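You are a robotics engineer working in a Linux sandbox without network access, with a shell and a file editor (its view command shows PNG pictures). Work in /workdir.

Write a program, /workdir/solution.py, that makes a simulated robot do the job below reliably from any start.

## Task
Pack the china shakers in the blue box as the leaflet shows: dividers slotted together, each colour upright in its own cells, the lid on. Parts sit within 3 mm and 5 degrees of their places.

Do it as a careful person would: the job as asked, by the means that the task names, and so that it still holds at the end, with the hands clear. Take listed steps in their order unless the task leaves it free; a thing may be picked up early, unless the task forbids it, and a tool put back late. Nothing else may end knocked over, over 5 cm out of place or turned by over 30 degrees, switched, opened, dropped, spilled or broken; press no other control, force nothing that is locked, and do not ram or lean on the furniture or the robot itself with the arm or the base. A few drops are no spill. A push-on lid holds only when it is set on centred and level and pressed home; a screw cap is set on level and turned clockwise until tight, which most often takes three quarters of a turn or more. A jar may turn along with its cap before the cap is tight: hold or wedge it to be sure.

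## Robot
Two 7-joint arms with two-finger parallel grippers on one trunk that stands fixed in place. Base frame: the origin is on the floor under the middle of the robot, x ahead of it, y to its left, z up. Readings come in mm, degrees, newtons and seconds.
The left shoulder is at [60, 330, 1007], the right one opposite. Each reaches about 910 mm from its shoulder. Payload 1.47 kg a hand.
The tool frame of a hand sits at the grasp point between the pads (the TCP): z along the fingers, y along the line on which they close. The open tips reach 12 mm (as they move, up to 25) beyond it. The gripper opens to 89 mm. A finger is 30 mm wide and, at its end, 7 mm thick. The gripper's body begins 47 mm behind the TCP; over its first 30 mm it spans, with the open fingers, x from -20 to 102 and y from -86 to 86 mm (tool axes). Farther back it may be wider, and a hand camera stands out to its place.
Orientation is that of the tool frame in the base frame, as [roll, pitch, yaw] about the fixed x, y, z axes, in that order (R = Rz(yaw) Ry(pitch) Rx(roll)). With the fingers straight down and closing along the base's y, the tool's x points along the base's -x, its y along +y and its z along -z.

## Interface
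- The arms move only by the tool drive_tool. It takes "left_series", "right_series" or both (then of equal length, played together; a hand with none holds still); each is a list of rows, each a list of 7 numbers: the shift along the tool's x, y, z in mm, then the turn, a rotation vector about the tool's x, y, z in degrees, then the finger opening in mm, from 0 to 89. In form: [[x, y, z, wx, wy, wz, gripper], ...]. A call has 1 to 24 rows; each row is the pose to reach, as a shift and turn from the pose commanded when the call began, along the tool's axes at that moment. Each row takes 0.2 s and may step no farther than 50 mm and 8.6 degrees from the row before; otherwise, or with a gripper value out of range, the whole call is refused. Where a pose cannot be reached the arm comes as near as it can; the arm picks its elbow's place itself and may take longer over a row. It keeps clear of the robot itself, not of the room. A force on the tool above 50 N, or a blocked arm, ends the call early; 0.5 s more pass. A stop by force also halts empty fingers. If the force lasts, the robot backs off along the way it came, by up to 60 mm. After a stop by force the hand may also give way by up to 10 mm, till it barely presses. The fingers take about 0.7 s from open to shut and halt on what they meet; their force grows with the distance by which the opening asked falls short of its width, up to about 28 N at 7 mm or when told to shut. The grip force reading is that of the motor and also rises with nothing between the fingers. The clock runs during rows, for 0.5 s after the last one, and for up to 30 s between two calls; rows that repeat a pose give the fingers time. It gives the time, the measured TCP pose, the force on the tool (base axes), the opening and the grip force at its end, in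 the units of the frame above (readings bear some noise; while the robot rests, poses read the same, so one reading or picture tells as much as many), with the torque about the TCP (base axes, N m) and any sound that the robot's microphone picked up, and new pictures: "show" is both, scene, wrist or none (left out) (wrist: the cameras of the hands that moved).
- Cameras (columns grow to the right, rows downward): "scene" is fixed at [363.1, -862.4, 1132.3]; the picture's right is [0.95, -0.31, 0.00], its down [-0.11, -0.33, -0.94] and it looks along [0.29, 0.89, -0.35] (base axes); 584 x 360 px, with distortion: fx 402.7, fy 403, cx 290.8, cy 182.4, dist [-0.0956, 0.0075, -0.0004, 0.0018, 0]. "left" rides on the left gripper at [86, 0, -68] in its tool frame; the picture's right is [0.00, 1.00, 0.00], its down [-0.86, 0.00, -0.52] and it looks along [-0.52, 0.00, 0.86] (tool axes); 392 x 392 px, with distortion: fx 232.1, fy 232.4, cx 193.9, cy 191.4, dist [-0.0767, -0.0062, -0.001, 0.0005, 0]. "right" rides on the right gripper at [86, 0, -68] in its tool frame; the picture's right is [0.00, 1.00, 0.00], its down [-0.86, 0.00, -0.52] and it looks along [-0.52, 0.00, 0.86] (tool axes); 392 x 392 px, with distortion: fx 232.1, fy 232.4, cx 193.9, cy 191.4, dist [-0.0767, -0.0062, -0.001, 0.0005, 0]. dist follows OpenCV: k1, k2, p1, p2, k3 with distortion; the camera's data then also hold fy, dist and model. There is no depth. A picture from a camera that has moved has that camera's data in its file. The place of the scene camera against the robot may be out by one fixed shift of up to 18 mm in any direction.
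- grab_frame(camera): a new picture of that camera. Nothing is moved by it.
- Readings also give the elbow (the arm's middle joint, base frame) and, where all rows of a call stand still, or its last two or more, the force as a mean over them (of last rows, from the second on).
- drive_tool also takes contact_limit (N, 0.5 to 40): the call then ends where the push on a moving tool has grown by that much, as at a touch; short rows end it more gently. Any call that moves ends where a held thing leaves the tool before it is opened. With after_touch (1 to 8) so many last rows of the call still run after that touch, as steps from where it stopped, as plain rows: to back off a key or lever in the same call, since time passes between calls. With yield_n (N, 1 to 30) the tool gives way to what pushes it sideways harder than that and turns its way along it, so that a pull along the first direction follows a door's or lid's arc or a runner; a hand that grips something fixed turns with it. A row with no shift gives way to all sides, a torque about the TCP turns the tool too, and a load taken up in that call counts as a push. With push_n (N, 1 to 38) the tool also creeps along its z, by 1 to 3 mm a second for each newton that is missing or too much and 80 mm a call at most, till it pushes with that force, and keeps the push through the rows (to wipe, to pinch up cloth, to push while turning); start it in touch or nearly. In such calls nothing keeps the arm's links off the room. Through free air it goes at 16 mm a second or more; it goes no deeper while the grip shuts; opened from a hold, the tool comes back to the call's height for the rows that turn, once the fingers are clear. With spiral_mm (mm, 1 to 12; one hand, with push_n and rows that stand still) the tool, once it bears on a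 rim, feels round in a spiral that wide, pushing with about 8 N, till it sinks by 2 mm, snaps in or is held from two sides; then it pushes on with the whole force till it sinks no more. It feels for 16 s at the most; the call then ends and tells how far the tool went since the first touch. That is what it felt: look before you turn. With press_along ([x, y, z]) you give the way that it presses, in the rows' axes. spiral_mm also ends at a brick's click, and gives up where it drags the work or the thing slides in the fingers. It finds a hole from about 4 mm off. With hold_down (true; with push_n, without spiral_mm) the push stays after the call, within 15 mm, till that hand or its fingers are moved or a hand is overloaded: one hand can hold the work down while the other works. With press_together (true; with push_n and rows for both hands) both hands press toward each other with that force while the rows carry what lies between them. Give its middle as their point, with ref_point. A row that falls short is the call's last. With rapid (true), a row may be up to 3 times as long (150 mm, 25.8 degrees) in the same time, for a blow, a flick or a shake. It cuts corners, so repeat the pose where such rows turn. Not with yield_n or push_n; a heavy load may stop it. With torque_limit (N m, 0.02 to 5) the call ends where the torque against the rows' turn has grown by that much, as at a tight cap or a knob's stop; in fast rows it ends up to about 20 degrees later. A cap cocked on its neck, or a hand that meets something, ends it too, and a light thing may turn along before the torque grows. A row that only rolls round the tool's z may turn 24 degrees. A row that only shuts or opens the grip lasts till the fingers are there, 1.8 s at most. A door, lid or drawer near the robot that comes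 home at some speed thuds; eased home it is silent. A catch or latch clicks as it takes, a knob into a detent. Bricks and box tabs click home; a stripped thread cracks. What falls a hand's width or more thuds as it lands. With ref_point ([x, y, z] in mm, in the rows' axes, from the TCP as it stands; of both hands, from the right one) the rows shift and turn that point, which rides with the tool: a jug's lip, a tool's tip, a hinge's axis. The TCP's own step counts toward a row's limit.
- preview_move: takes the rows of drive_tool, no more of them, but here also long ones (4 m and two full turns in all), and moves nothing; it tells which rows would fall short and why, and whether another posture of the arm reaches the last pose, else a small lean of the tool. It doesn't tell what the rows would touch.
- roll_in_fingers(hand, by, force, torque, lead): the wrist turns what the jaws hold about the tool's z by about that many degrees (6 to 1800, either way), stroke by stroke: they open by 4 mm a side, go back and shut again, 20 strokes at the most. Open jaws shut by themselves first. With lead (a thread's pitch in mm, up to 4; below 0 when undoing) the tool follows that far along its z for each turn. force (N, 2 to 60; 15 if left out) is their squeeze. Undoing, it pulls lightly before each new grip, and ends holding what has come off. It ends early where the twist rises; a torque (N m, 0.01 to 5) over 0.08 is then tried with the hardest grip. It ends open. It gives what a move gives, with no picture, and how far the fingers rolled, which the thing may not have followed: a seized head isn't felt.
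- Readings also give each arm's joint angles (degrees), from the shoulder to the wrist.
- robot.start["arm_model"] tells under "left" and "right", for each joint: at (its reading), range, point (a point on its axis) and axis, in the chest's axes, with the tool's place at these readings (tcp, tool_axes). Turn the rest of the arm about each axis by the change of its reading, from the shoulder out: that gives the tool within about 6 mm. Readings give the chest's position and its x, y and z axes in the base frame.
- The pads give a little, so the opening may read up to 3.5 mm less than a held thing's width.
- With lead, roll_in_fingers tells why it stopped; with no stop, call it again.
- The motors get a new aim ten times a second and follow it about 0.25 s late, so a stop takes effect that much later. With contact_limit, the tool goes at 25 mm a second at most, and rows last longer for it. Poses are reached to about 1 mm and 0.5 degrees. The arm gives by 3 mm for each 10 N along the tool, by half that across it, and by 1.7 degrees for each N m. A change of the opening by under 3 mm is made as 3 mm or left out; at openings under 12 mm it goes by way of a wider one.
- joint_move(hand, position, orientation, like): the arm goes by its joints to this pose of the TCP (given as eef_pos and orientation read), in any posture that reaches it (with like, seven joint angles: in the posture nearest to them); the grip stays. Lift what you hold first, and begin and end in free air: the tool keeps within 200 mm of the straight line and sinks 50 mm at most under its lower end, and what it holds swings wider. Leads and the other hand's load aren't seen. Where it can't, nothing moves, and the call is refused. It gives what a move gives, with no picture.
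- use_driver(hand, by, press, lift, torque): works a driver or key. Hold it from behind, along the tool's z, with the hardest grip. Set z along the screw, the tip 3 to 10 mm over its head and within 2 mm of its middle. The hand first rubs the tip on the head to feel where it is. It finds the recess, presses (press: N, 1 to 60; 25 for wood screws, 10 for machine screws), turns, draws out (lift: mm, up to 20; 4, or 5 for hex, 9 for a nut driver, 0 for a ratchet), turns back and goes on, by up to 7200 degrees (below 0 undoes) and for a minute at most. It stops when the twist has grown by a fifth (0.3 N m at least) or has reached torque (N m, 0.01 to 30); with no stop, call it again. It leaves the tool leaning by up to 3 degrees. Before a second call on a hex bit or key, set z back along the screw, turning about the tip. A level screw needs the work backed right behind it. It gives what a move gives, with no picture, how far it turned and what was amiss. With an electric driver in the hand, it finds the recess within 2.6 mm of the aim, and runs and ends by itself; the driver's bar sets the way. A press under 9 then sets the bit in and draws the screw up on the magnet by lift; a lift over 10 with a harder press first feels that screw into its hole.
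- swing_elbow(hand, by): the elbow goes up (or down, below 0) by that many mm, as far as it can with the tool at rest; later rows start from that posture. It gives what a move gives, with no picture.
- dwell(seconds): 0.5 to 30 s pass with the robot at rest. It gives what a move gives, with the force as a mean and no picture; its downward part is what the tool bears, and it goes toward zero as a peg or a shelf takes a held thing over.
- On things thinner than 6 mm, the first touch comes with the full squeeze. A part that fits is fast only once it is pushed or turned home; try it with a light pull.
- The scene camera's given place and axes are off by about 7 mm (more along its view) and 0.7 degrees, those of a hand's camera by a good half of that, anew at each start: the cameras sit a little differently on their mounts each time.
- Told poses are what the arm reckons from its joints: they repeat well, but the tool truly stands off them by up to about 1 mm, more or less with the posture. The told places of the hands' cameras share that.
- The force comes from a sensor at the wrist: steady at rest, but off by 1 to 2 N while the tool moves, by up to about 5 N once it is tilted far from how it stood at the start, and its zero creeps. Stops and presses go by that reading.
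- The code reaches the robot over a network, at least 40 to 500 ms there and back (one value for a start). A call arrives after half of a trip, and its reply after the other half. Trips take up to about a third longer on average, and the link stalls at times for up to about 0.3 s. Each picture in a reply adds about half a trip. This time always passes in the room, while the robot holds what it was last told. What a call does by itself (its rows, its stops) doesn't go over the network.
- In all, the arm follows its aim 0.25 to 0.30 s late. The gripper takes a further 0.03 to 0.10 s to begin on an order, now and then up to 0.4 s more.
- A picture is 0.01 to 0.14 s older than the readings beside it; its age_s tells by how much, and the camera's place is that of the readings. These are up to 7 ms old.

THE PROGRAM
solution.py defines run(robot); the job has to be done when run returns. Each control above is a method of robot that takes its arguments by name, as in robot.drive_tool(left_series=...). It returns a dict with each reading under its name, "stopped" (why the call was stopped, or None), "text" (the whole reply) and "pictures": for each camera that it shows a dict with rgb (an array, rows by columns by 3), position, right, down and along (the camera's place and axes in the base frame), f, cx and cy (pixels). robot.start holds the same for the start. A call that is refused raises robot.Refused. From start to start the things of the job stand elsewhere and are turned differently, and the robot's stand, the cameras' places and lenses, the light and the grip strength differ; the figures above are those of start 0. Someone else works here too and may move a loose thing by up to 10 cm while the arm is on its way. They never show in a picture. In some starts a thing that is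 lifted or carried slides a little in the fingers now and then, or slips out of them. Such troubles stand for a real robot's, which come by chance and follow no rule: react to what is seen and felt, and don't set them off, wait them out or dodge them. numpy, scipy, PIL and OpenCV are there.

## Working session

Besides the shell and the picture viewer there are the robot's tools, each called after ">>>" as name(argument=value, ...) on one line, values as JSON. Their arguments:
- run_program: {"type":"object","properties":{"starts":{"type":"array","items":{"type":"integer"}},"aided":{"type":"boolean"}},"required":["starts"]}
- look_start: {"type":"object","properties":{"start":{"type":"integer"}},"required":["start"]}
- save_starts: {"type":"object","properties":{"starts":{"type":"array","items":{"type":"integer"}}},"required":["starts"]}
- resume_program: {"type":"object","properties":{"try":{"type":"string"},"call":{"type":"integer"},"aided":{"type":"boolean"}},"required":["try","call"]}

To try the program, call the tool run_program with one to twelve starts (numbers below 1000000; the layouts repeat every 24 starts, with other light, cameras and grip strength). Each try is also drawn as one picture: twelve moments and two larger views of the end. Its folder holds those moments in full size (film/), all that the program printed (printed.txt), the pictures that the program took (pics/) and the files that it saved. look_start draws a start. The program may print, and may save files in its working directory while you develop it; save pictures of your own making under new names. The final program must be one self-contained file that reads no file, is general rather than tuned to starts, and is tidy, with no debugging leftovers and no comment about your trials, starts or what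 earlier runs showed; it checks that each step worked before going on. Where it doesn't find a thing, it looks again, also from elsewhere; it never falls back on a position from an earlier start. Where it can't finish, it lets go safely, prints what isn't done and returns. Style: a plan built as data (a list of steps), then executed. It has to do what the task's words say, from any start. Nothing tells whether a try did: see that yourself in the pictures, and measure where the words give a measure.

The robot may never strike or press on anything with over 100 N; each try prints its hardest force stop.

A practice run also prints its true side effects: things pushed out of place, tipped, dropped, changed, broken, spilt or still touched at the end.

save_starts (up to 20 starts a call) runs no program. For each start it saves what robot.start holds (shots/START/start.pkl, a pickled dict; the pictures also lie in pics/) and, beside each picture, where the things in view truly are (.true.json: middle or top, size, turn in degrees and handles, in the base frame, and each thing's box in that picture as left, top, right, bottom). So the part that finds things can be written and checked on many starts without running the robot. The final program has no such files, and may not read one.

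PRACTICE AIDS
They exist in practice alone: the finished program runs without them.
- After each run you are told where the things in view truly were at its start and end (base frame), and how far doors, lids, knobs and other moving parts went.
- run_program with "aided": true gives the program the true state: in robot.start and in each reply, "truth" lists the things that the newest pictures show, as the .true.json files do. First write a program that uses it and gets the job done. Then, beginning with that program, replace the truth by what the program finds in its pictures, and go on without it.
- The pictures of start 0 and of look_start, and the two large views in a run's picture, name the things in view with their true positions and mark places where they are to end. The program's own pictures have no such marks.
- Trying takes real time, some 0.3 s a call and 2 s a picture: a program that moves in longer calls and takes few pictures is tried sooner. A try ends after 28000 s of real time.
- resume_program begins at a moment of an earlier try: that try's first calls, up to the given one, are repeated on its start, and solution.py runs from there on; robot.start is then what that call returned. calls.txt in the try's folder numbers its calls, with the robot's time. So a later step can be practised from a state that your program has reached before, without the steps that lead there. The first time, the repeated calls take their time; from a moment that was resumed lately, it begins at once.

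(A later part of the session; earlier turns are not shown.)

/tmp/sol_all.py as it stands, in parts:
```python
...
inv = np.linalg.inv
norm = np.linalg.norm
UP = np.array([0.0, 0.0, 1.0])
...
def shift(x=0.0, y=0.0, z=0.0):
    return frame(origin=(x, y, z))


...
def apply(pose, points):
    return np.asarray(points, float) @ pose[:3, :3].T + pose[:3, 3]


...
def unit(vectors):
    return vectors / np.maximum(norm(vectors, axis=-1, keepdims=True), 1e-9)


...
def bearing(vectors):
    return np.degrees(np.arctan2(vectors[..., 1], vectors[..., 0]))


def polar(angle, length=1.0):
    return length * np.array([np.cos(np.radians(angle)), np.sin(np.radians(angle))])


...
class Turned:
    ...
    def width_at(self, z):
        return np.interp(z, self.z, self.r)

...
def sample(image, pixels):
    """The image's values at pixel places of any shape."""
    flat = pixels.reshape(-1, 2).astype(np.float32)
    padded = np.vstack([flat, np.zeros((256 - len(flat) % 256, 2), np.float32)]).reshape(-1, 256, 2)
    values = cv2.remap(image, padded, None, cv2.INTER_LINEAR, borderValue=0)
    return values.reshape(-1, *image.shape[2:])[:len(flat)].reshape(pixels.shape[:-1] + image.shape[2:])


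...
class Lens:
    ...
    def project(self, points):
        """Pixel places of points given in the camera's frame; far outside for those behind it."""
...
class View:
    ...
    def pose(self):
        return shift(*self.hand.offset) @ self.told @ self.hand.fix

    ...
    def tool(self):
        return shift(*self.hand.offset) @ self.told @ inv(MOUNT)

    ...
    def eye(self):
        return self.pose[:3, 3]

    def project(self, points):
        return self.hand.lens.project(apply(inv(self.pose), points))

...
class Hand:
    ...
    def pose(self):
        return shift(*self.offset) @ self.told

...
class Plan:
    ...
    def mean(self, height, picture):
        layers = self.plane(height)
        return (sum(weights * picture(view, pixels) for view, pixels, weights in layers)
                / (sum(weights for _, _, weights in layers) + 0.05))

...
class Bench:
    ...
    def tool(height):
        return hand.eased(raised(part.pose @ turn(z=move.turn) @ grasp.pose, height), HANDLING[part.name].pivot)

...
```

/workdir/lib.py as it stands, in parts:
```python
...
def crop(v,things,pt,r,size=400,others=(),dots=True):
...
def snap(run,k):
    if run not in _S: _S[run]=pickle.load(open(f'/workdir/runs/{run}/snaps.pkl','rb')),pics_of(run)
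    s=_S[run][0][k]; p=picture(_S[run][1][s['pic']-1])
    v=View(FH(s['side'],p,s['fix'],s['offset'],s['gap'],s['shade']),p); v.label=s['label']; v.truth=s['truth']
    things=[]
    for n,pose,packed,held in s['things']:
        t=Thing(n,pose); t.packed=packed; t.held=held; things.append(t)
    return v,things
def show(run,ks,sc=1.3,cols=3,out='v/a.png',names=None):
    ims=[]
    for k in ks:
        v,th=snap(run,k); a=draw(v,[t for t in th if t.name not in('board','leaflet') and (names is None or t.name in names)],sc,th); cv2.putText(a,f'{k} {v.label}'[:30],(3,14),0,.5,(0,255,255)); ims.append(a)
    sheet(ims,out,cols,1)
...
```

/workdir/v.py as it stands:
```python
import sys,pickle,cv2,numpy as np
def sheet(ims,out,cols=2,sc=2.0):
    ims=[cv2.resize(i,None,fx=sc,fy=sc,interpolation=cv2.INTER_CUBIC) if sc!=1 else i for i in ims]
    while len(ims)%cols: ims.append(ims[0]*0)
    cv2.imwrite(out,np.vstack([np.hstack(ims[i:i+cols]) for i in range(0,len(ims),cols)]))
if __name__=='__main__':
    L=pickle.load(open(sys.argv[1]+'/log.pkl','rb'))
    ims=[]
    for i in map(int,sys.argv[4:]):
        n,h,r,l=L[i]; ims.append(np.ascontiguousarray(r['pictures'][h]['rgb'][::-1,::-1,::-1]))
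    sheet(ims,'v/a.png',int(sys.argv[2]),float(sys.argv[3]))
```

View /workdir/v/a.png

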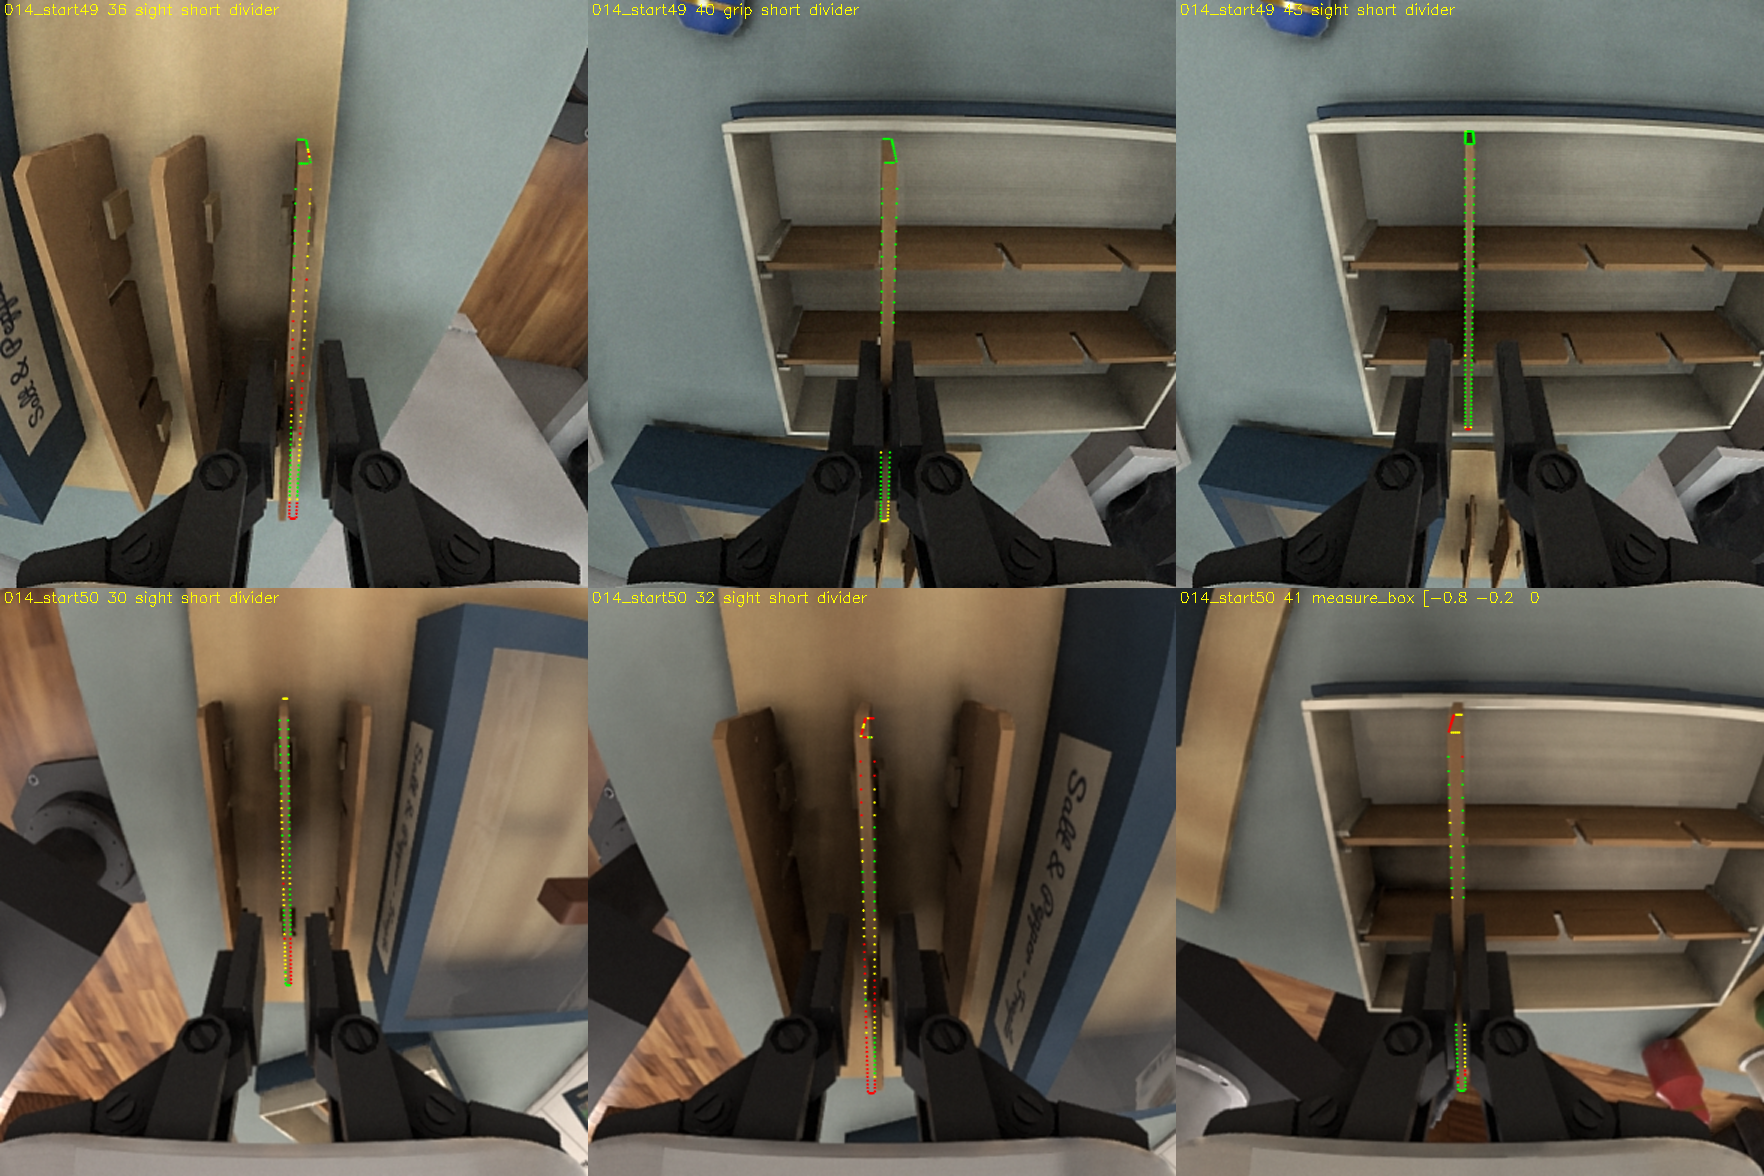

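```bash
cd /workdir && echo == 53; cut -c1-170 runs/014_start53/dbg.txt | awk '/clasp left short/{p++} p>=2' | head -32; echo == 55; cut -c1-170 runs/014_start55/dbg.txt | grep -E "PLACED|TROUBLE|SOUND|stock|clasp|box_way|relay|cpu"
```

```text
== 53
clasp left short divider [582.3 72.7 763.8] 0 lean [-0.2 0.2] spin 86 cost 14.4
#53 sight short divider [1.4 2.9 -0.] 0.0 0.92 96 true[0.3 -0.6 0.2] t0 y0.1
#54 sight short divider [-0.9 -1.7 -0.3] 0.3 0.87 124 true[1.2 1.1 0.4] t0 y-0.0
#55 sight short divider [0. 0.1 0.3] 0.1 0.89 124 true[1.2 1. 0.2] t0 y0.1
shut 2.9 3 [0.7 0.2 -0.4] [-0.1 -0. 0.4] F [-0.1 0.2 0.1] J [30. 34. -4. 100. 3. 46. 85.]
lifted 2.9 [-0.2 0. -0.1]
#56 grip short divider [0.8 -0. -0.1] [0. 0. 0.1] 0.77 true[1.2 -0.1 -0.2] t0 y-0.2
insert short divider (0, 0) lean [-0. -0.1] spin 85 slack 121
#57 grip short divider [2. -0. -0.3] [0. 0. 0.1] 0.76 true[0.4 -1.2 -0.5] t0 y-0.0
#58 measure_box [0.2 0.6 0.4 0.] 1.0 217 true[-0.2 -1.7 -0.2] t0 y-0.0
#59 grip short divider [1.9 -0. 4.1] [-0. -0. 0.1] 0.77 true[0.3 -0.7 4.3] t0 y-0.0
#60 measure_box [-0.1 0.1 -0.1 -0.] 0.98 212 true[-0.1 -1.9 -0.1] t0 y-0.0
miss [-0.5 0.2 -4.4] [-0. -0.1 -0.]
ease row 12 (left hand): the force on t [0.3 0.2 5.9] 0.6 F [-0.6 0.6 0.6] gap 2.9
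touched -4.06
ease row 6 (left hand): the force on th [0.7 -0.3 14.6] 0.2 F [-0.2 0.3 0.6] gap 2.9
pressed -4.36 [-0.2 0.3 0.6] [-0.05, -0.01, 0.0]
#61 measure_box [0.2 -0.2 -0.2 0.2] 0.98 174 true[-0.4 -1.7 0.1] t0 y-0.2
#62 sight short divider [-0.2 -0.2 0.1] 0.1 0.88 97 true[0.5 -1. 0.1] t0 y-0.1
PLACED short divider [-0.5 -0.6 0.1] [-0.1 -0.3 -0.1] 0.3 308.8
clasp left short divider [590.8 378.8 766.8] 0 lean [-0. 0.] spin 86 cost 12.5
#63 sight short divider [-0.3 -1.4 0.2] 0.1 0.73 102 true[-0.5 -1.4 1.] t0 y0.5
#64 sight short divider [-0.3 0.1 0.4] 0.1 0.69 107 true[-0.2 -1.6 0.7] t0 y0.5
#65 sight short divider [-0.1 1.4 0.3] 0.2 0.68 113 true[-0. -3. 0.4] t0 y0.5
shut 2.9 3 [-0.1 -0.4 0.4] [-0.4 0.2 0.3] F [-0.5 0. 0.] J [10. 27. -16. 113. 12. 42. 78.]
lifted 2.9 [-0.2 0.2 0.2]
#66 grip short divider [0.6 0.2 -0.1] [0. -0. 0.3] 0.57 true[0.8 -2.9 -15.8] t1 y0.5
insert short divider (0, 0) lean [-0.2 -0.3] spin 86 slack 73
#67 grip short divider [0.3 0. 4.5] [-0.1 -0. 0.2] 0.79 true[-0.2 -2.7 -10.7] t1 y-0.0
#68 measure_box [0.1 0.1 0.3 -0.2] 0.96 245 true[-0.5 -1.7 -0.2] t0 y-0.0
ease None [1. -1. 0.7] 0.2 F [-0.4 0.4 0.2] gap 2.9
#69 grip short divider [0.3 0. 4.5] [-0.1 -0. 0.2] 0.73 true[-0.6 -2.7 -10.6] t1 y0.0
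== 55
stock 22 20 {} 98.6
box_way [657.7 70.6 740.1 -41.4] [625.7 54.6 740.1 -41.4] []
clasp left box [657.7 70.6 763.1] 0 lean [-0. -0.] spin 69 cost 0.3
clasp right long divider [764.8 -221. 767.1] 0 lean [0. 8.] spin 80 cost 18.5
PLACED long divider [-0. 0.3 0.] [-0.1 0.3 -0.] 0.1 189.3
clasp right long divider [797.9 -221. 766.7] 0 lean [5. 0.7] spin -98 cost 20.8
SOUND heard: crash
PLACED long divider [0.6 -0.4 0.1] [0. 0.6 -0.2] 0.3 226.1
clasp left short divider [542. 358.2 766.9] 0 lean [-0. 0.] spin 90 cost 12.5
PLACED short divider [-2.5 -0.4 0.] [0.3 -0.4 0.3] 0.9 280.6
clasp left short divider [571.9 360.1 767.5] 0 lean [0. 0.] spin 90 cost 12.0
PLACED short divider [-1.1 -0.4 -0.] [-0.3 0.1 0.4] 0.4 314.6
clasp left short divider [601.8 361.9 767.5] 0 lean [0. -0.] spin 90 cost 13.3
PLACED short divider [1.1 -0.4 0.1] [-0.1 0.1 0.2] 0.4 347.9
clasp right red [640.7 -354.3 778.7] 0 lean [6. 0.] spin 2 cost 13.9
TROUBLE the right hand did not arrive (stopped in row 5 (right hand): the held thing left the tool; the commanded pose is now the measured one)
stock 22 13 {'black': 1} 419.9
stock 9 16 {'black': 1} 454.2
stock 3 19 {'black': 1} 482.0
clasp right red [640.9 -353.5 779.3] 0 lean [6. 0.] spin 2 cost 12.9
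PLACED red [-3.2 -0.8 0.] [-0.4 -0. 0.1] 1.5 537.7
clasp left red [603.8 135.6 775.6] 0 lean [0.4 -0.2] spin -22 cost 13.7
PLACED red [-0.8 -0.5 0.2] [-0.2 0.1 0.7] 0.4 572.9
clasp right red [640.7 -281.1 779.] 0 lean [6. -0.] spin -5 cost 14.6
PLACED red [-1.8 -1.3 0.2] [-0.9 -0.3 0.1] 1.0 606.6
clasp right yellow [643.6 -188. 779.4] 0 lean [11.6 3.1] spin 1 cost 14.3
PLACED yellow [-1.2 -0.8 0.3] [0.3 -0.6 0.3] 0.8 640.6
clasp right yellow [723. -284.2 779.3] 0 lean [12. -0.] spin -4 cost 17.3
PLACED yellow [-0.9 -0.2 0.4] [0.2 -0.3 -0.3] 0.5 672.7
clasp right blue [580. -254.2 779.4] 0 lean [0. -0.] spin 7 cost 11.6
PLACED blue [-1.2 -0.9 0.2] [0.1 0.1 0.3] 0.7 705.1
clasp right blue [707.7 -122.1 778.9] 0 lean [0. 0.] spin -3 cost 14.4
TROUBLE the right hand did not arrive (stopped in row 6 (right hand): the held thing left the tool; the commanded pose is now the measured one)
stock 22 13 {'black': 1} 776.8
stock 9 16 {'black': 1} 808.6
stock 3 19 {'black': 1} 833.5
clasp right blue [707.4 -121.6 778.9] 0 lean [0. 0.] spin -3 cost 14.4
PLACED blue [-0.6 0.2 0.4] [-0. 0.1 -0.3] 0.3 887.8
clasp right green [649.7 -130.7 778.5] 0 lean [-0. 0.] spin -4 cost 13.3
PLACED green [-2.8 0. 0.2] [-0.1 0.3 -0.1] 1.2 920.3
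clasp right green [644.3 35.2 775.5] 0 lean [-0.2 -0.4] spin -28 cost 14.7
PLACED green [-2.6 -0.3 0.2] [-0.3 -0.2 -0.1] 1.2 951.7
clasp right green [644.3 35.1 775.5] 0 lean [0.2 -0.2] spin -28 cost 14.6
PLACED green [-1.9 2.1 0.2] [0.5 0. 0.2] 1.2 981.0
clasp right green [643.4 36.6 775.3] 1 lean [-0.5 0.1] spin -28 cost 14.7
PLACED green [-2.1 0.2 0.1] [-0.2 0. -0.4] 0.9 1015.5
clasp right green [873.5 -162.2 769.8] 0 lean [29. 7.7] spin 3 cost 26.9
PLACED green [1. -0.8 0.1] [-0.1 0.2 0.] 0.6 1047.3
clasp right white [579.4 -187.8 779.8] 0 lean [-0. 0.] spin 0 cost 11.8
PLACED white [-2.4 -0.7 0.6] [-0.4 0. -0.2] 1.1 1081.1
clasp left white [537.5 63.6 775.4] 1 lean [-0. -0.5] spin 33 cost 13.1
PLACED white [-1.4 -0.3 0.5] [0. -0. 0.] 0.7 1117.5
clasp right white [872.9 -261.7 772.2] 0 lean [24. 0.] spin -5 cost 26.2
TROUBLE the white is no longer where it was
stock 22 13 {'black': 1} 1184.8
stock 9 15 {'black': 1} 1213.2
stock 3 19 {'black': 1} 1235.6
TROUBLE the white shaker cannot be got at
cpu 238
```

```bash
cd /workdir && cut -c1-200 runs/014_start55/dbg.txt | awk '/clasp right long divider \[797/{p=1} p' | head -12; echo ....; cut -c1-200 runs/014_start55/dbg.txt | awk '/clasp right red/{p++} p>=1' | head -62; ls runs/014_start55 runs/014_start55/film | head -30
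```

```text
clasp right long divider [797.9 -221. 766.7] 0 lean [5. 0.7] spin -98 cost 20.8
#15 sight long divider [-0.9 -0.2 0.3] 1.0 0.56 144 true[1. 1.2 1.] t0 y1.1
#16 sight long divider [0.9 -0.1 0.5] 1.2 0.63 145 true[0.1 1.3 0.5] t0 y-0.0
#17 sight long divider [0.1 0.3 0.2] 0.3 0.69 107 true[0. 1. 0.4] t0 y-0.1
shut 2.9 3 [-0. -4. 0.5] [-4.8 0.6 0.2] F [-0.1 0.3 0.1] J [-157. -80. 118. 33. 63. 79. 83.]
SOUND heard: crash
lifted 2.9 [0.2 0.2 -0.3]
#18 grip long divider [-0.1 -0.2 -0.7] [-0.1 -0. 0.] 0.78 true[0. 0.9 -0.1] t6 y-0.4
insert long divider (0, 0) lean [-0.5 0.5] spin -74 slack 43
elbow 103 29 [-115. -60. 118. 66. 52. 80. 51.] [-137. -45. 163. 69. 14. 68. 67.] [33. -66.8 48.] [2.5 0.2]
#19 grip long divider [-0.2 -0.2 -0.6] [-0.1 -0. 0.] 0.78 true[0.6 0.6 0.4] t1 y0.3
#20 measure_box [-0. -0.6 -0.5 -0.1] 0.98 270 true[0.1 1.9 0.4] t0 y0.4
....
clasp right red [640.7 -354.3 778.7] 0 lean [6. 0.] spin 2 cost 13.9
#67 sight red [0.2 0.1 -0.2] 0.1 0.78 124 true[0.2 1.2 0.4] t0
#68 sight red [-0.6 0.3 -0.1] 0.0 0.7 125 true[0.7 0.9 0.5] t0
#69 sight red [0.3 -0. 0.1] 0.1 0.61 118 true[0.4 0.9 0.5] t0
shut 23.9 23.8 [0.2 -0.5 -0.8] [0.3 -0.2 0.] F [0. 0.5 -0.1] J [-148. -33. 142. 107. 30. 43. -22.]
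TROUBLE the right hand did not arrive (stopped in row 5 (right hand): the held thing left the tool; the commanded pose is now the measured one)
elbow -131 -80 [-139. 36. 140. 127. -22. 82. 22.] [-156. 29. 152. 128. -13. 79. 14.] [-3. 52. 16.] [0.3 0.1]
elbow -128 -78 [-140. 35. 141. 128. -22. 82. 22.] [-158. 29. 153. 128. -13. 78. 13.] [-3.2 51.9 16.] [0.4 0.]
elbow -119 -74 [-122. 29. 126. 136. -46. 32. -66.] [-138. 22. 139. 138. -31. 27. -77.] [-6. 45.1 15.1] [0.1 0.1]
stock 22 13 {'black': 1} 419.9
elbow -115 -49 [-144. 34. 144. 128. -19. 80. 19.] [-170. 27. 162. 128. -8. 77. 8.] [2. 66.8 17.] [0.8 0.2]
stock 9 16 {'black': 1} 454.2
stock 3 19 {'black': 1} 482.0
clasp right red [640.9 -353.5 779.3] 0 lean [6. 0.] spin 2 cost 12.9
elbow 112 31 [-135. -35. 124. 103. 36. 55. -26.] [-165. -23. 160. 105. 11. 48. -10.] [-8.3 -80.1 26.8] [0.5 0.2]
#70 sight red [0.1 -0.2 -0.1] 0.1 0.78 125 true[0. 1.7 -0.1] t0
#71 sight red [-0.1 0.3 -0.2] 0.1 0.77 126 true[0.1 1.4 0.1] t0
#72 sight red [0.1 -0.1 0.] 0.1 0.61 122 true[0. 1.5 0.] t0
shut 23.9 23.8 [-0.6 0.3 0.2] [0.1 -0.1 -0.4] F [0.6 0.4 0.4] J [-148. -34. 142. 106. 30. 43. -22.]
lifted 23.9 [0.3 0.7 -0.7]
#73 grip red [0.3 -0. -0.3] [0.1 0. 0.] 0.7 true[-0.4 1.3 0.3] t0
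insert red (0, 0) lean [2.8 5.4] spin 23 slack 9
#74 grip red [1.2 -0.1 -1.2] [0. 0. 0.] 0.5 true[-0.6 -0.4 -1.6] t0
#75 measure_box [0.1 0.6 0.8 0.] 0.97 250 true[0.3 0.4 -0.8] t0 y0.3
#76 grip red [1.3 -0.1 -1.3] [0. 0. 0.] 0.51 true[-0.7 -0.4 -1.7] t0
#77 measure_box [-0.3 -0.1 -0.1 -0.] 0.98 213 true[0.5 0.4 -0.6] t0 y0.3
miss [-0.5 -0.3 0.1] [0.1 0.1 0.1]
ease row 7 (right hand): the force on t [-0.5 -0.3 11.1] 0.1 F [0.3 1.2 0.2] gap 23.9
touched 1.11
#78 measure_box [0.1 -0.2 -0.1 0.] 0.99 219 true[0.4 0.6 -0.6] t0 y0.3
#79 sight red [-0.6 -2.3 0.] 0.5 0.69 128 true[0.2 2.4 -0.6] t0
PLACED red [-3.2 -0.8 0.] [-0.4 -0. 0.1] 1.5 537.7
clasp left red [603.8 135.6 775.6] 0 lean [0.4 -0.2] spin -22 cost 13.7
elbow -152 -80 [-132. 39. 136. 127. -26. 84. 26.] [-156. 29. 152. 128. -14. 79. 14.] [-7.1 75.1 26.3] [0.3 0.]
#80 sight red [-0.4 1.2 0.2] 0.3 0.84 121 true[0.6 1.3 -0.8] t0
#81 sight red [0.3 -0. 0.2] 0.2 0.73 112 true[0.4 1.3 -1.] t0
#82 sight red [-0.1 0.1 -0.] 0.1 0.54 100 true[0.4 1.2 -1.] t0
shut 23.9 23.8 [-0.2 0.4 -0.1] [-0.2 0.1 -0.3] F [0.4 -0.4 0.] J [10. 30. 11. 102. -7. 48. -18.]
lifted 23.9 [0.3 -0.4 -0.8]
#83 grip red [0.1 -0.1 0.] [-0.2 0. 0.] 0.61 true[-0.2 0.8 -0.7] t0
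insert red (0, 0) lean [0. 0.1] spin -22 slack 119
#84 grip red [0.2 -0.1 -0.1] [-0.2 0. -0.] 0.62 true[-0.4 0.6 -0.6] t1
#85 measure_box [-0. 0.1 -0.1 0.] 0.87 195 true[0.5 0.5 -0.5] t0 y0.3
#86 grip red [0.2 0.1 0.2] [-0.2 0. -0.] 0.68 true[0.3 0.8 -1.1] t1
#87 measure_box [0.3 0. 0.1 -0.1] 0.86 170 true[0.2 0.5 -0.6] t0 y0.4
miss [-0.6 0. -0.5] [0. 0.2 0.3]
ease row 8 (left hand): the force on th [0.1 -0.5 10.4] 0.4 F [0.5 -0.3 -0.1] gap 23.9
touched 0.45
#88 measure_box [-0.3 -0. 0.1 0.1] 0.87 185 true[0.5 0.5 -0.7] t0 y0.3
#89 sight red [-0.6 0.4 0.2] 0.4 0.84 120 true[1.2 1. -0.8] t0
PLACED red [-0.8 -0.5 0.2] [-0.2 0.1 0.7] 0.4 572.9
clasp right red [640.7 -281.1 779.] 0 lean [6. -0.] spin -5 cost 14.6
#90 sight red [0.1 0.4 -0.1] 0.1 0.81 116 true[0.1 0.7 0.2] t0
#91 sight red [-0.5 -0.1 -0.2] 0.1 0.83 117 true[0.6 0.8 0.3] t0
#92 sight red [0.1 -0.2 0.1] 0.2 0.74 113 true[0.5 1. 0.2] t0
shut 23.7 23.8 [-0.4 0.2 0.3] [-0.1 0. 0.2] F [0.7 0.8 0.6] J [-143. -33. 144. 106. 27. 43. -12.]
lifted 23.7 [0.5 0.9 -0.7]
#93 grip red [0.5 -0.2 -0.3] [-0.1 0. -0.] 0.69 true[-0.3 1.3 -0.4] t0
insert red (0, 0) lean [4.9 3.3] spin -3 slack 3
#94 grip red [1.2 -0.1 -1.] [0.1 0. 0.] 0.62 true[-0.2 0.4 -1.3] t1
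#95 measure_box [-0.1 -0.4 -0.3 0.] 1.0 262 true[0.5 0.9 -0.4] t0 y0.3
#96 grip red [1.3 -0.1 -1.2] [-0.2 0. -0.] 0.69 true[-0.5 1.1 -0.9] t1
runs/014_start55:
calls.txt
dbg.txt
film
film.png
pics
printed.txt
snaps.pkl
solution.py

runs/014_start55/film:
00_0s.png
01_37s.png
02_81s.png
03_139s.png
04_201s.png
05_279s.png
06_383s.png
07_565s.png
08_777s.png
09_917s.png
10_1073s.png
11_1266s.png
```

```bash
cd /workdir && export OMP_NUM_THREADS=1 OPENBLAS_NUM_THREADS=1 && grep -nE "^#[0-9]+ (sight|grip) (red|yellow|blue|green|white)" runs/014_start55/dbg.txt | cut -d: -f2 | awk '{print $1,$2,$3}' | tr '\n' ';' | sed 's/sight/s/g;s/grip/g/g' | cut -c1-2500; cat > t.py <<'E'
from lib import *
ims=[]
run='014_start55'
for k in (70,72,74,76,79,89):
    v,th=snap(run,k); name=v.label.split()[1]
    t=min([t for t in th if t.name==name],key=lambda t:norm(t.middle-v.tool[:3,3]))
    for dots in (False,True):
        a=crop(v,[t],t.middle+12*UP,36,290,th,dots); cv2.putText(a,f'{k} {v.label}'[:40],(3,14),0,.5,(0,255,255)); ims.append(a)
sheet(ims[::2]+ims[1::2],'v/a.png',6,1)
E
python3 t.py
```

```text
#67 s red;#68 s red;#69 s red;#70 s red;#71 s red;#72 s red;#73 g red;#74 g red;#76 g red;#79 s red;#80 s red;#81 s red;#82 s red;#83 g red;#84 g red;#86 g red;#89 s red;#90 s red;#91 s red;#92 s red;#93 g red;#94 g red;#96 g red;#99 s red;#100 s yellow;#101 s yellow;#102 s yellow;#103 g yellow;#104 g yellow;#106 g yellow;#108 g yellow;#110 g yellow;#113 s yellow;#114 s yellow;#115 s yellow;#116 s yellow;#117 g yellow;#118 g yellow;#120 g yellow;#123 s yellow;#124 s blue;#125 s blue;#126 s blue;#127 g blue;#128 g blue;#130 g blue;#133 s blue;#134 s blue;#135 s blue;#136 s blue;#137 s blue;#138 s blue;#139 s blue;#140 g blue;#141 g blue;#143 g blue;#145 g blue;#148 s blue;#149 s green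;#150 s green;#151 s green;#152 g green;#153 g green;#155 g green;#157 g green;#160 s green;#161 s green;#162 s green;#163 s green;#164 g green;#165 g green;#167 g green;#169 g green;#172 s green;#173 s green;#174 s green;#175 s green;#176 g green;#177 g green;#179 g green;#182 s green;#183 s green;#184 s green;#185 s green;#186 g green;#187 g green;#189 g green;#191 g green;#193 g green;#195 g green;#198 s green;#199 s green;#200 s green;#201 s green;#202 g green;#203 g green;#205 g green;#208 s green;#209 s white;#210 s white;#211 s white;#212 g white;#213 g white;#215 g white;#217 g white;#220 s white;#221 s white;#222 s white;#223 s white;#224 g white;#225 g white;#227 g white;#230 s white;#231 s white;
```

View /workdir/v/a.png

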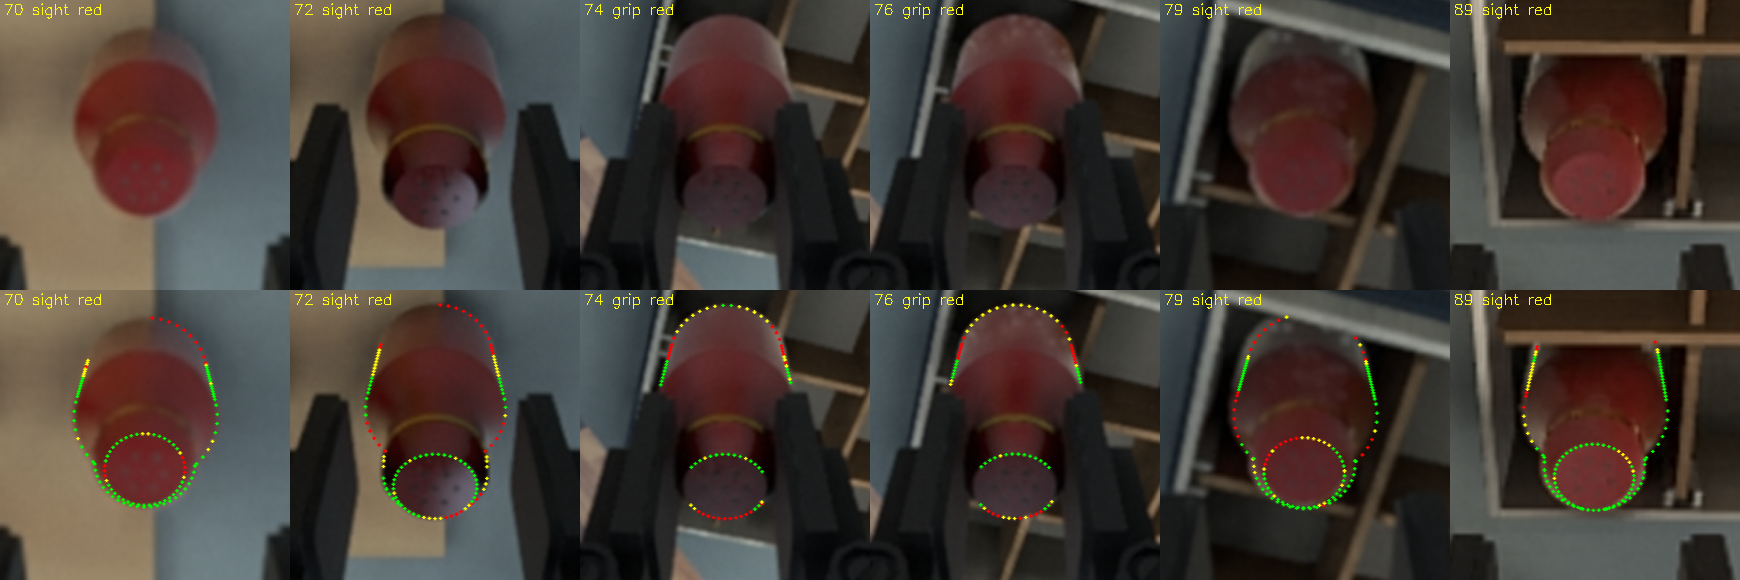

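```bash
cd /workdir && export OMP_NUM_THREADS=1 OPENBLAS_NUM_THREADS=1 && cat > t.py <<'E'
from lib import *
ims=[]
run='014_start55'
for k in (100,102,104,113, 124,126,128,133, 149,151,153,160, 209,211,213,220, 201,231):
    v,th=snap(run,k); name=v.label.split()[1]
    t=min([t for t in th if t.name==name],key=lambda t:norm(t.middle-v.tool[:3,3]))
    a=crop(v,[t],t.middle+12*UP,36,270,th,False); a=(255*(a/255)**.75).astype(np.uint8); cv2.putText(a,f'{k} {v.label}'[:40],(3,14),0,.5,(0,255,255)); ims.append(a)
sheet(ims,'v/a.png',6,1)
E
python3 t.py
```

```text
(no output)
```

View /workdir/v/a.png

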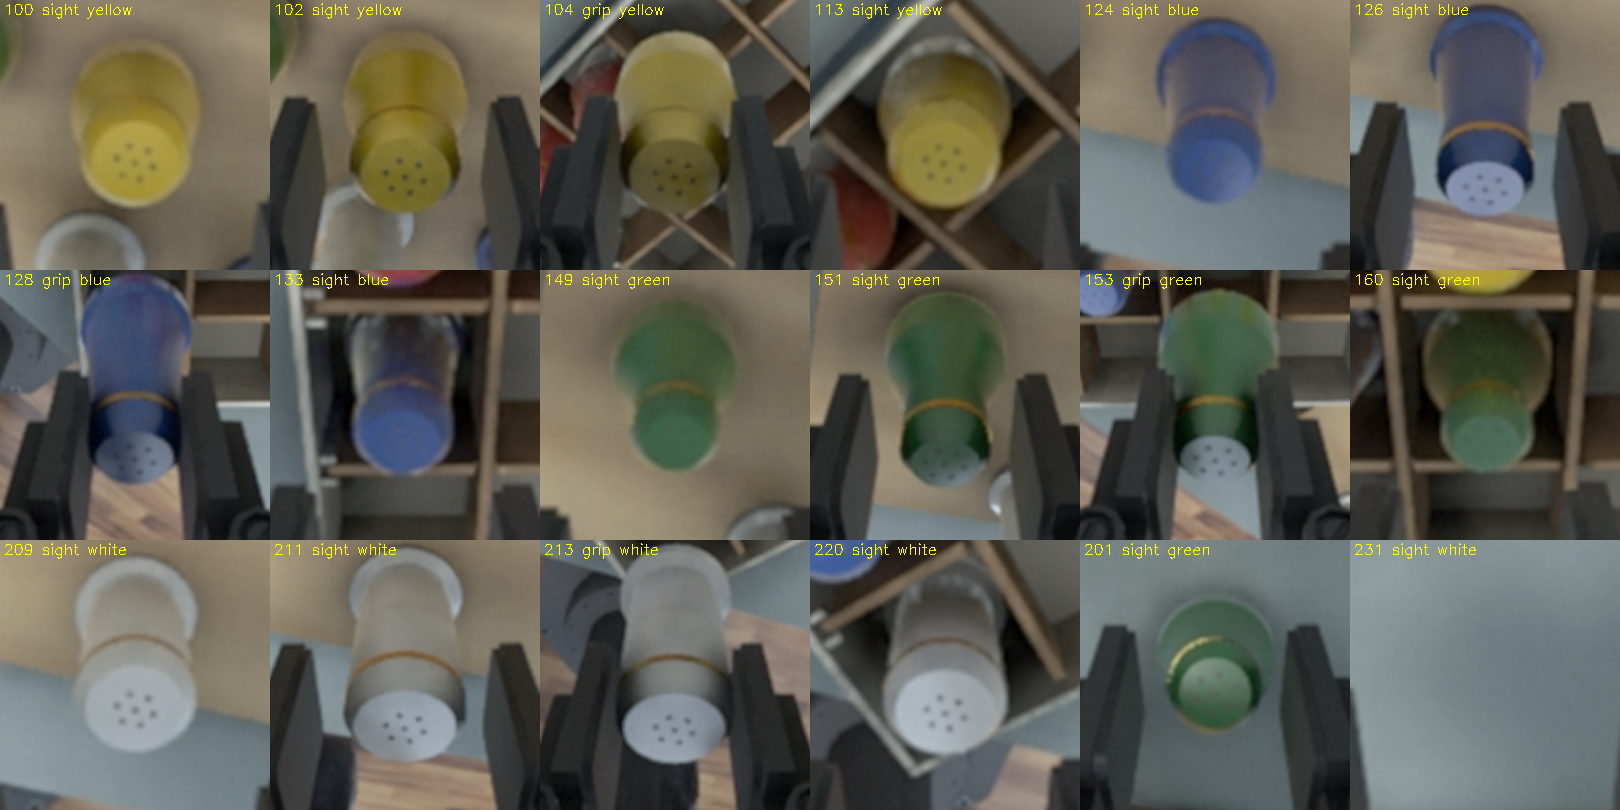

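```bash
cd /workdir && export OMP_NUM_THREADS=1 OPENBLAS_NUM_THREADS=1 && cat > t.py <<'E'
from lib import *
import re
run='014_start55'
def holes(t,v,R,span=6,s1=.6,s2=1.5):
    step=.25; ax=np.arange(-span-9,span+9.01,step)
    g=np.dstack([*np.meshgrid(ax,ax,indexing='ij'),np.full((len(ax),)*2,62.)])
    im=sample(v.rgb,v.project(apply(t.pose,g)))
    d=cv2.GaussianBlur(im,(0,0),s1/step)-cv2.GaussianBlur(im,(0,0),s2/step)
    best=None
    n=int(9/step); c=np.dstack(np.meshgrid(*[np.arange(n,len(ax)-n)]*2,indexing='ij'))[...,::-1].astype(np.float32)
    S=[]
    for a in range(0,60,5):
        on=np.array([sample(d,c+o/step) for o in [np.zeros(2)]+[polar(a+60*k,R) for k in range(6)]])
        off=np.mean([sample(d,c+polar(a+30+60*k,R*.9)/step) for k in range(6)],0)
        m=(on-off).mean(0); u=unit(m); pr=np.sort(((on-off)*u).sum(-1),0)
        S.append(pr[:4].mean(0))
    S=np.array(S); M=S.max(0); i=np.unravel_index(M.argmax(),M.shape)
    yy,xx=np.indices(M.shape); far=np.hypot(yy-i[0],xx-i[1])*step>1.5
    return np.array(i)*step-span,M[i],M[far].max()
L=[l.split() for l in open(f'runs/{run}/dbg.txt') if re.match(r'#\d+ (sight|grip) (red|yellow|blue|green|white)',l)]
if __name__=='__main__':
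  for k in (72,92,102,116,126,139,151,163,211,223):
    v,th=snap(run,k); name=v.label.split()[1]
    t=min([t for t in th if t.name==name],key=lambda t:norm(t.middle-v.tool[:3,3]))
    Rs=np.arange(3.6,5.7,.2); r=[holes(t,v,R,3) for R in Rs]; j=np.argmax([x[1] for x in r])
    print(k,name,round(Rs[j],1),r[j][0],round(r[j][1],1),round(r[j][2],1))
E
python3 t.py
```

```text
72 red 4.6 [-0.25  0.  ] 7.7 2.2
92 red 4.6 [0. 0.] 6.6 3.9
102 yellow 4.4 [0. 0.] 19.0 6.0
116 yellow 4.6 [-0.25  0.  ] 17.0 5.6
126 blue 4.4 [-0.25  0.  ] 24.0 9.2
139 blue 4.4 [ 0.   -0.25] 9.3 3.0
151 green 4.6 [-1.5 -0.5] 7.1 3.7
163 green 4.4 [0. 0.] 20.1 3.5
211 white 4.4 [0.   0.25] 34.6 11.0
223 white 4.4 [-0.25  0.  ] 52.0 17.3
```

```bash
cd /workdir && export OMP_NUM_THREADS=1 OPENBLAS_NUM_THREADS=1 && cat > t2.py <<'E'
from t import *
out=[]
for l in L:
    k=int(l[0][1:])
    v,th=snap(run,k); name=v.label.split()[1]
    t=min([t for t in th if t.name==name],key=lambda t:norm(t.middle-v.tool[:3,3]))
    o,s,s2=holes(t,v,4.5,7)
    U=[u for u in v.truth if u['name'].startswith(name) and 'box' not in u['name']]
    top=apply(t.pose,np.r_[o,62])
    e=''
    if U:
        u=min(U,key=lambda u:norm(np.array(u['centre'])-t.middle)); tt=np.array(u['centre'])+31*UP
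        ray=top-v.eye; p=v.eye+ray*(tt[2]-v.eye[2])/ray[2]; e=v.tool[:3,:3].T@(tt-p)
        e=f'{e[0]:.1f},{e[1]:.1f}'
    out.append(f'{k}{l[1][0]}{name[0]} d{norm(top-v.eye):.0f} {s:.0f}/{s2:.0f} o{norm(o):.1f} e{e}')
print(' | '.join(out))
E
python3 t2.py
```

```text
67sr d161 5/4 o0.5 e0.5,-1.2 | 68sr d134 5/5 o0.2 e0.7,-0.8 | 69sr d110 8/8 o0.0 e0.1,-0.9 | 70sr d161 5/4 o0.5 e0.6,-1.6 | 71sr d133 5/4 o0.2 e0.4,-1.3 | 72sr d111 8/8 o0.2 e0.3,-1.5 | 73gr d114 16/11 o8.0 e4.3,-7.5 | 74gr d110 5/4 o0.0 e0.9,-0.4 | 76gr d114 14/9 o6.9 e7.1,-3.5 | 79sr d153 8/7 o7.1 e4.8,6.2 | 80sr d180 14/12 o7.4 e7.7,-0.9 | 81sr d151 7/7 o6.7 e5.4,3.4 | 82sr d131 13/11 o7.1 e3.8,5.5 | 83gr d132 11/11 o7.7 e4.7,6.0 | 84gr d128 11/11 o0.2 e0.2,0.1 | 86gr d133 15/11 o7.8 e6.8,-5.9 | 89sr d167 9/8 o7.0 e1.5,-8.4 | 90sr d159 5/3 o0.2 e0.3,-0.7 | 91sr d136 11/8 o9.0 e6.4,5.9 | 92sr d114 9/8 o7.1 e5.1,4.1 | 93gr d115 13/9 o8.8 e6.3,-7.7 | 94gr d107 5/5 o7.6 e-3.2,6.1 | 96gr d114 11/10 o7.4 e7.2,3.2 | 99sr d153 8/8 o7.0 e2.7,-8.5 | 100sy d161 18/7 o0.0 e0.2,-0.7 | 101sy d134 20/10 o0.0 e0.6,-0.8 | 102sy d109 19/7 o0.0 e0.6,-0.7 | 103gy d110 14/6 o0.2 e-0.1,-1.4 | 104gy d109 13/8 o0.2 e-0.1,-0.6 | 106gy d109 13/6 o0.2 e-0.3,-0.8 | 108gy d108 12/5 o0.2 e-0.2,-0.6 | 110gy d108 11/5 o0.2 e0.2,-1.4 | 113sy d156 15/5 o0.6 e-0.1,-0.9 | 114sy d163 15/6 o0.4 e0.2,-1.1 | 115sy d134 16/8 o0.2 e0.3,-1.1 | 116sy d110 17/8 o0.2 e0.3,-1.0 | 117gy d111 14/7 o0.4 e0.6,-0.6 | 118gy d109 13/7 o0.2 e-0.1,-0.8 | 120gy d108 11/6 o0.2 e0.1,-0.7 | 123sy d154 17/6 o0.2 e-0.4,-1.0 | 124sb d157 4/3 o0.0 e0.7,-0.9 | 125sb d132 12/6 o0.0 e1.2,-0.8 | 126sb d110 24/13 o0.2 e1.1,-0.8 | 127gb d110 16/10 o0.2 e0.8,-0.7 | 128gb d109 14/11 o0.0 e1.0,-1.2 | 130gb d110 16/10 o0.2 e2.0,-0.9 | 133sb d152 7/7 o8.0 e7.7,-6.2 | 134sb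 d159 5/4 o5.7 e4.7,4.0 | 135sb d132 6/5 o5.8 e4.0,4.3 | 136sb d110 11/6 o0.0 e1.2,-0.9 | 137sb d161 5/4 o5.9 e4.3,3.7 | 138sb d133 5/5 o5.8 e4.9,3.7 | 139sb d110 9/7 o0.2 e1.2,-1.5 | 140gb d113 12/11 o7.6 e4.3,-7.1 | 141gb d112 16/9 o0.0 e0.8,-2.2 | 143gb d112 14/8 o0.0 e-0.0,-0.9 | 145gb d112 14/9 o0.2 e0.7,-1.6 | 148sb d155 10/7 o8.2 e5.0,-8.4 | 149sg d163 4/3 o8.0 e7.8,-4.4 | 150sg d132 7/4 o0.2 e0.6,-0.9 | 151sg d108 8/7 o6.9 e-3.7,5.5 | 152gg d109 13/13 o0.4 e0.7,-1.0 | 153gg d108 21/13 o0.2 e0.6,-0.2 | 155gg d108 22/13 o0.2 e0.7,-0.1 | 157gg d107 20/13 o0.2 e1.3,-0.6 | 160sg d147 7/6 o7.0 e0.9,-7.0 | 161sg d158 11/9 o7.2 e3.7,-7.8 | 162sg d131 14/13 o0.2 e0.1,-0.8 | 163sg d111 22/20 o8.4 e1.2,7.4 | 164gg d110 19/13 o5.1 e3.2,3.2 | 165gg d109 19/15 o0.2 e1.3,-0.9 | 167gg d110 21/13 o0.4 e1.7,-0.9 | 169gg d110 20/12 o0.4 e1.6,-0.5 | 172sg d155 7/6 o8.6 e9.0,4.8 | 173sg d159 10/10 o7.6 e2.9,-9.4 | 174sg d130 14/12 o0.2 e0.7,-1.4 | 175sg d115 21/20 o5.2 e6.1,-0.7 | 176gg d111 19/18 o5.3 e1.1,4.4 | 177gg d110 20/14 o0.0 e2.1,-1.4 | 179gg d109 18/14 o0.0 e0.6,-1.2 | 182sg d154 6/6 o8.7 e8.3,4.8 | 183sg d159 11/11 o7.5 e3.1,-8.2 | 184sg d136 15/14 o8.0 e8.3,-1.8 | 185sg d110 23/21 o0.2 e0.2,-0.9 | 186gg d109 18/12 o5.0 e1.1,3.3 | 187gg d106 18/14 o0.2 e1.4,-1.6 | 189gg d108 21/15 o0.0 e1.8,-1.3 | 191gg d107 23/18 o0.0 e1.9,-0.8 | 193gg d110 21/15 o0.5 e1.3,-1.6 | 195gg d107 20/16 o0.0 e1.6,-1.1 | 198sg d152 7/7 o5.6 e7.2,2.9 | 199sg d167 9/5 o8.2 e-6.3,2.8 | 200sg d136 11/5 o9.7 e-7.2,3.9 | 201sg d109 13/8 o9.4 e-7.1,3.7 | 202gg d112 11/10 o8.8 e5.3,-6.2 | 203gg d111 13/10 o5.8 e5.1,-2.3 | 205gg d112 18/11 o8.8 e5.9,-6.4 | 208sg d158 17/12 o8.1 e-7.3,2.8 | 209sw d156 31/10 o0.8 e0.9,-0.7 | 210sw d131 30/10 o0.8 e1.2,-0.9 | 211sw d109 35/11 o0.2 e1.2,-0.8 | 212gw d109 24/8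 o0.2 e1.1,-0.9 | 213gw d109 30/10 o0.2 e1.1,-1.0 | 215gw d109 35/12 o0.2 e1.4,-1.5 | 217gw d109 33/10 o0.2 e1.3,-0.4 | 220sw d151 32/11 o0.4 e0.8,-1.2 | 221sw d174 43/15 o0.4 e1.0,-0.8 | 222sw d148 49/17 o0.2 e1.4,-0.8 | 223sw d126 51/17 o0.2 e1.3,-0.9 | 224gw d127 41/16 o0.0 e1.9,-1.6 | 225gw d128 42/15 o0.2 e1.9,-1.4 | 227gw d127 45/16 o0.2 e1.5,-1.2 | 230sw d169 49/17 o0.0 e1.2,-1.3 | 231sw d168 1/1 o1.5 e65.3,-65.1
```

```bash
cd /workdir && export OMP_NUM_THREADS=1 OPENBLAS_NUM_THREADS=1 && cat > t2.py <<'E'
from t import *
ims=[]
for ks in ((70,72,82),(100,102,221),(124,126,139),(149,163,201),(209,211,223)):
  for k in ks:
    v,th=snap(run,k); name=v.label.split()[1]
    t=min([t for t in th if t.name==name],key=lambda t:norm(t.middle-v.tool[:3,3]))
    o,s,s2=holes(t,v,4.5,1.5); t.pose=t.pose@shift(*o)
    eye=apply(inv(t.pose),v.eye); a0=bearing(eye)
    A=np.radians(a0+np.arange(-90,90,1.)); Z=np.arange(62,0,-.2); R=t.shape.width_at(Z)
    # continue over the top
    Z=np.r_[np.full(40,62.),Z]; R=np.r_[t.shape.r[-1]-np.arange(40,0,-1)*.2,R]
    P=np.dstack([R[:,None]*np.cos(A),R[:,None]*np.sin(A),Z[:,None]+0*A])
    im=sample(v.rgb,v.project(apply(t.pose,P)))[...,::-1]; im=(255*(im/255)**.7).astype(np.uint8).copy()
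    for z in range(60,0,-10): y=int(40+(62-z)/.2); im[y,:8]=(0,255,255); cv2.putText(im,str(z),(10,y+4),0,.35,(0,255,255))
    im[40,:14]=(0,0,255); y=int(40+9/.2); im[y,-14:]=(0,0,255)
    ims.append(im)
a=np.vstack([np.hstack(ims[:8]),np.hstack(ims[8:]+[ims[0]*0])]); cv2.imwrite('v/a.png',a)
E
python3 t2.py
```

```text
(no output)
```

View /workdir/v/a.png

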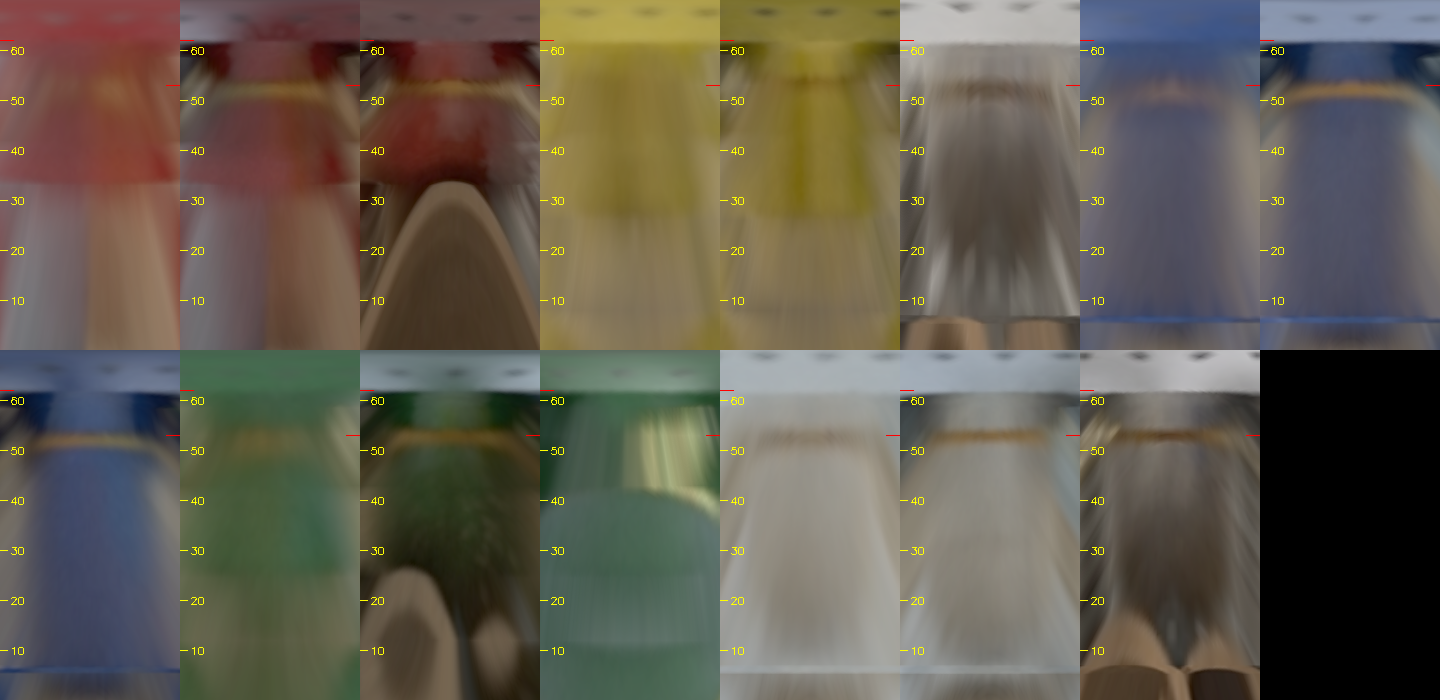

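```bash
cd /workdir && grep -n "left the tool" -B3 runs/014_start55/calls.txt | cut -c1-260; head -c 600 runs/014_start55/calls.txt; tail -c 1500 runs/014_start55/printed.txt
```

```text
1 3.8 s joint_move
2 5.5 s drive_tool
3 10.4 s drive_tool
4 12.1 s drive_tool
5 12.9 s drive_tool
6 15.2 s drive_tool
7 15.3 s grab_frame
8 18.2 s drive_tool
9 18.3 s grab_frame
10 23.2 s drive_tool
11 23.3 s grab_frame
12 27.1 s drive_tool
13 27.1 s grab_frame
14 29.8 s drive_tool
15 32.0 s drive_tool
16 32.1 s grab_frame
17 34.0 s drive_tool
18 34.1 s grab_frame
19 36.5 s drive_tool
20 36.6 s grab_frame
21 41.3 s drive_tool
22 42.8 s swing_elbow
23 42.9 s grab_frame
24 46.4 s drive_tool
25 47.6 s swing_elbow
26 50.2 s drive_tool
27 50.3 s grab_frame
28 52.8 s drive_tool
29 52.9 s grab_frame
the right hand did not arrive (stopped in row 5 (right hand): the held thing left the tool; the commanded pose is now the measured one)
the right hand did not arrive (stopped in row 6 (right hand): the held thing left the tool; the commanded pose is now the measured one)
the white is no longer where it was
the white shaker cannot be got at
left 4
```

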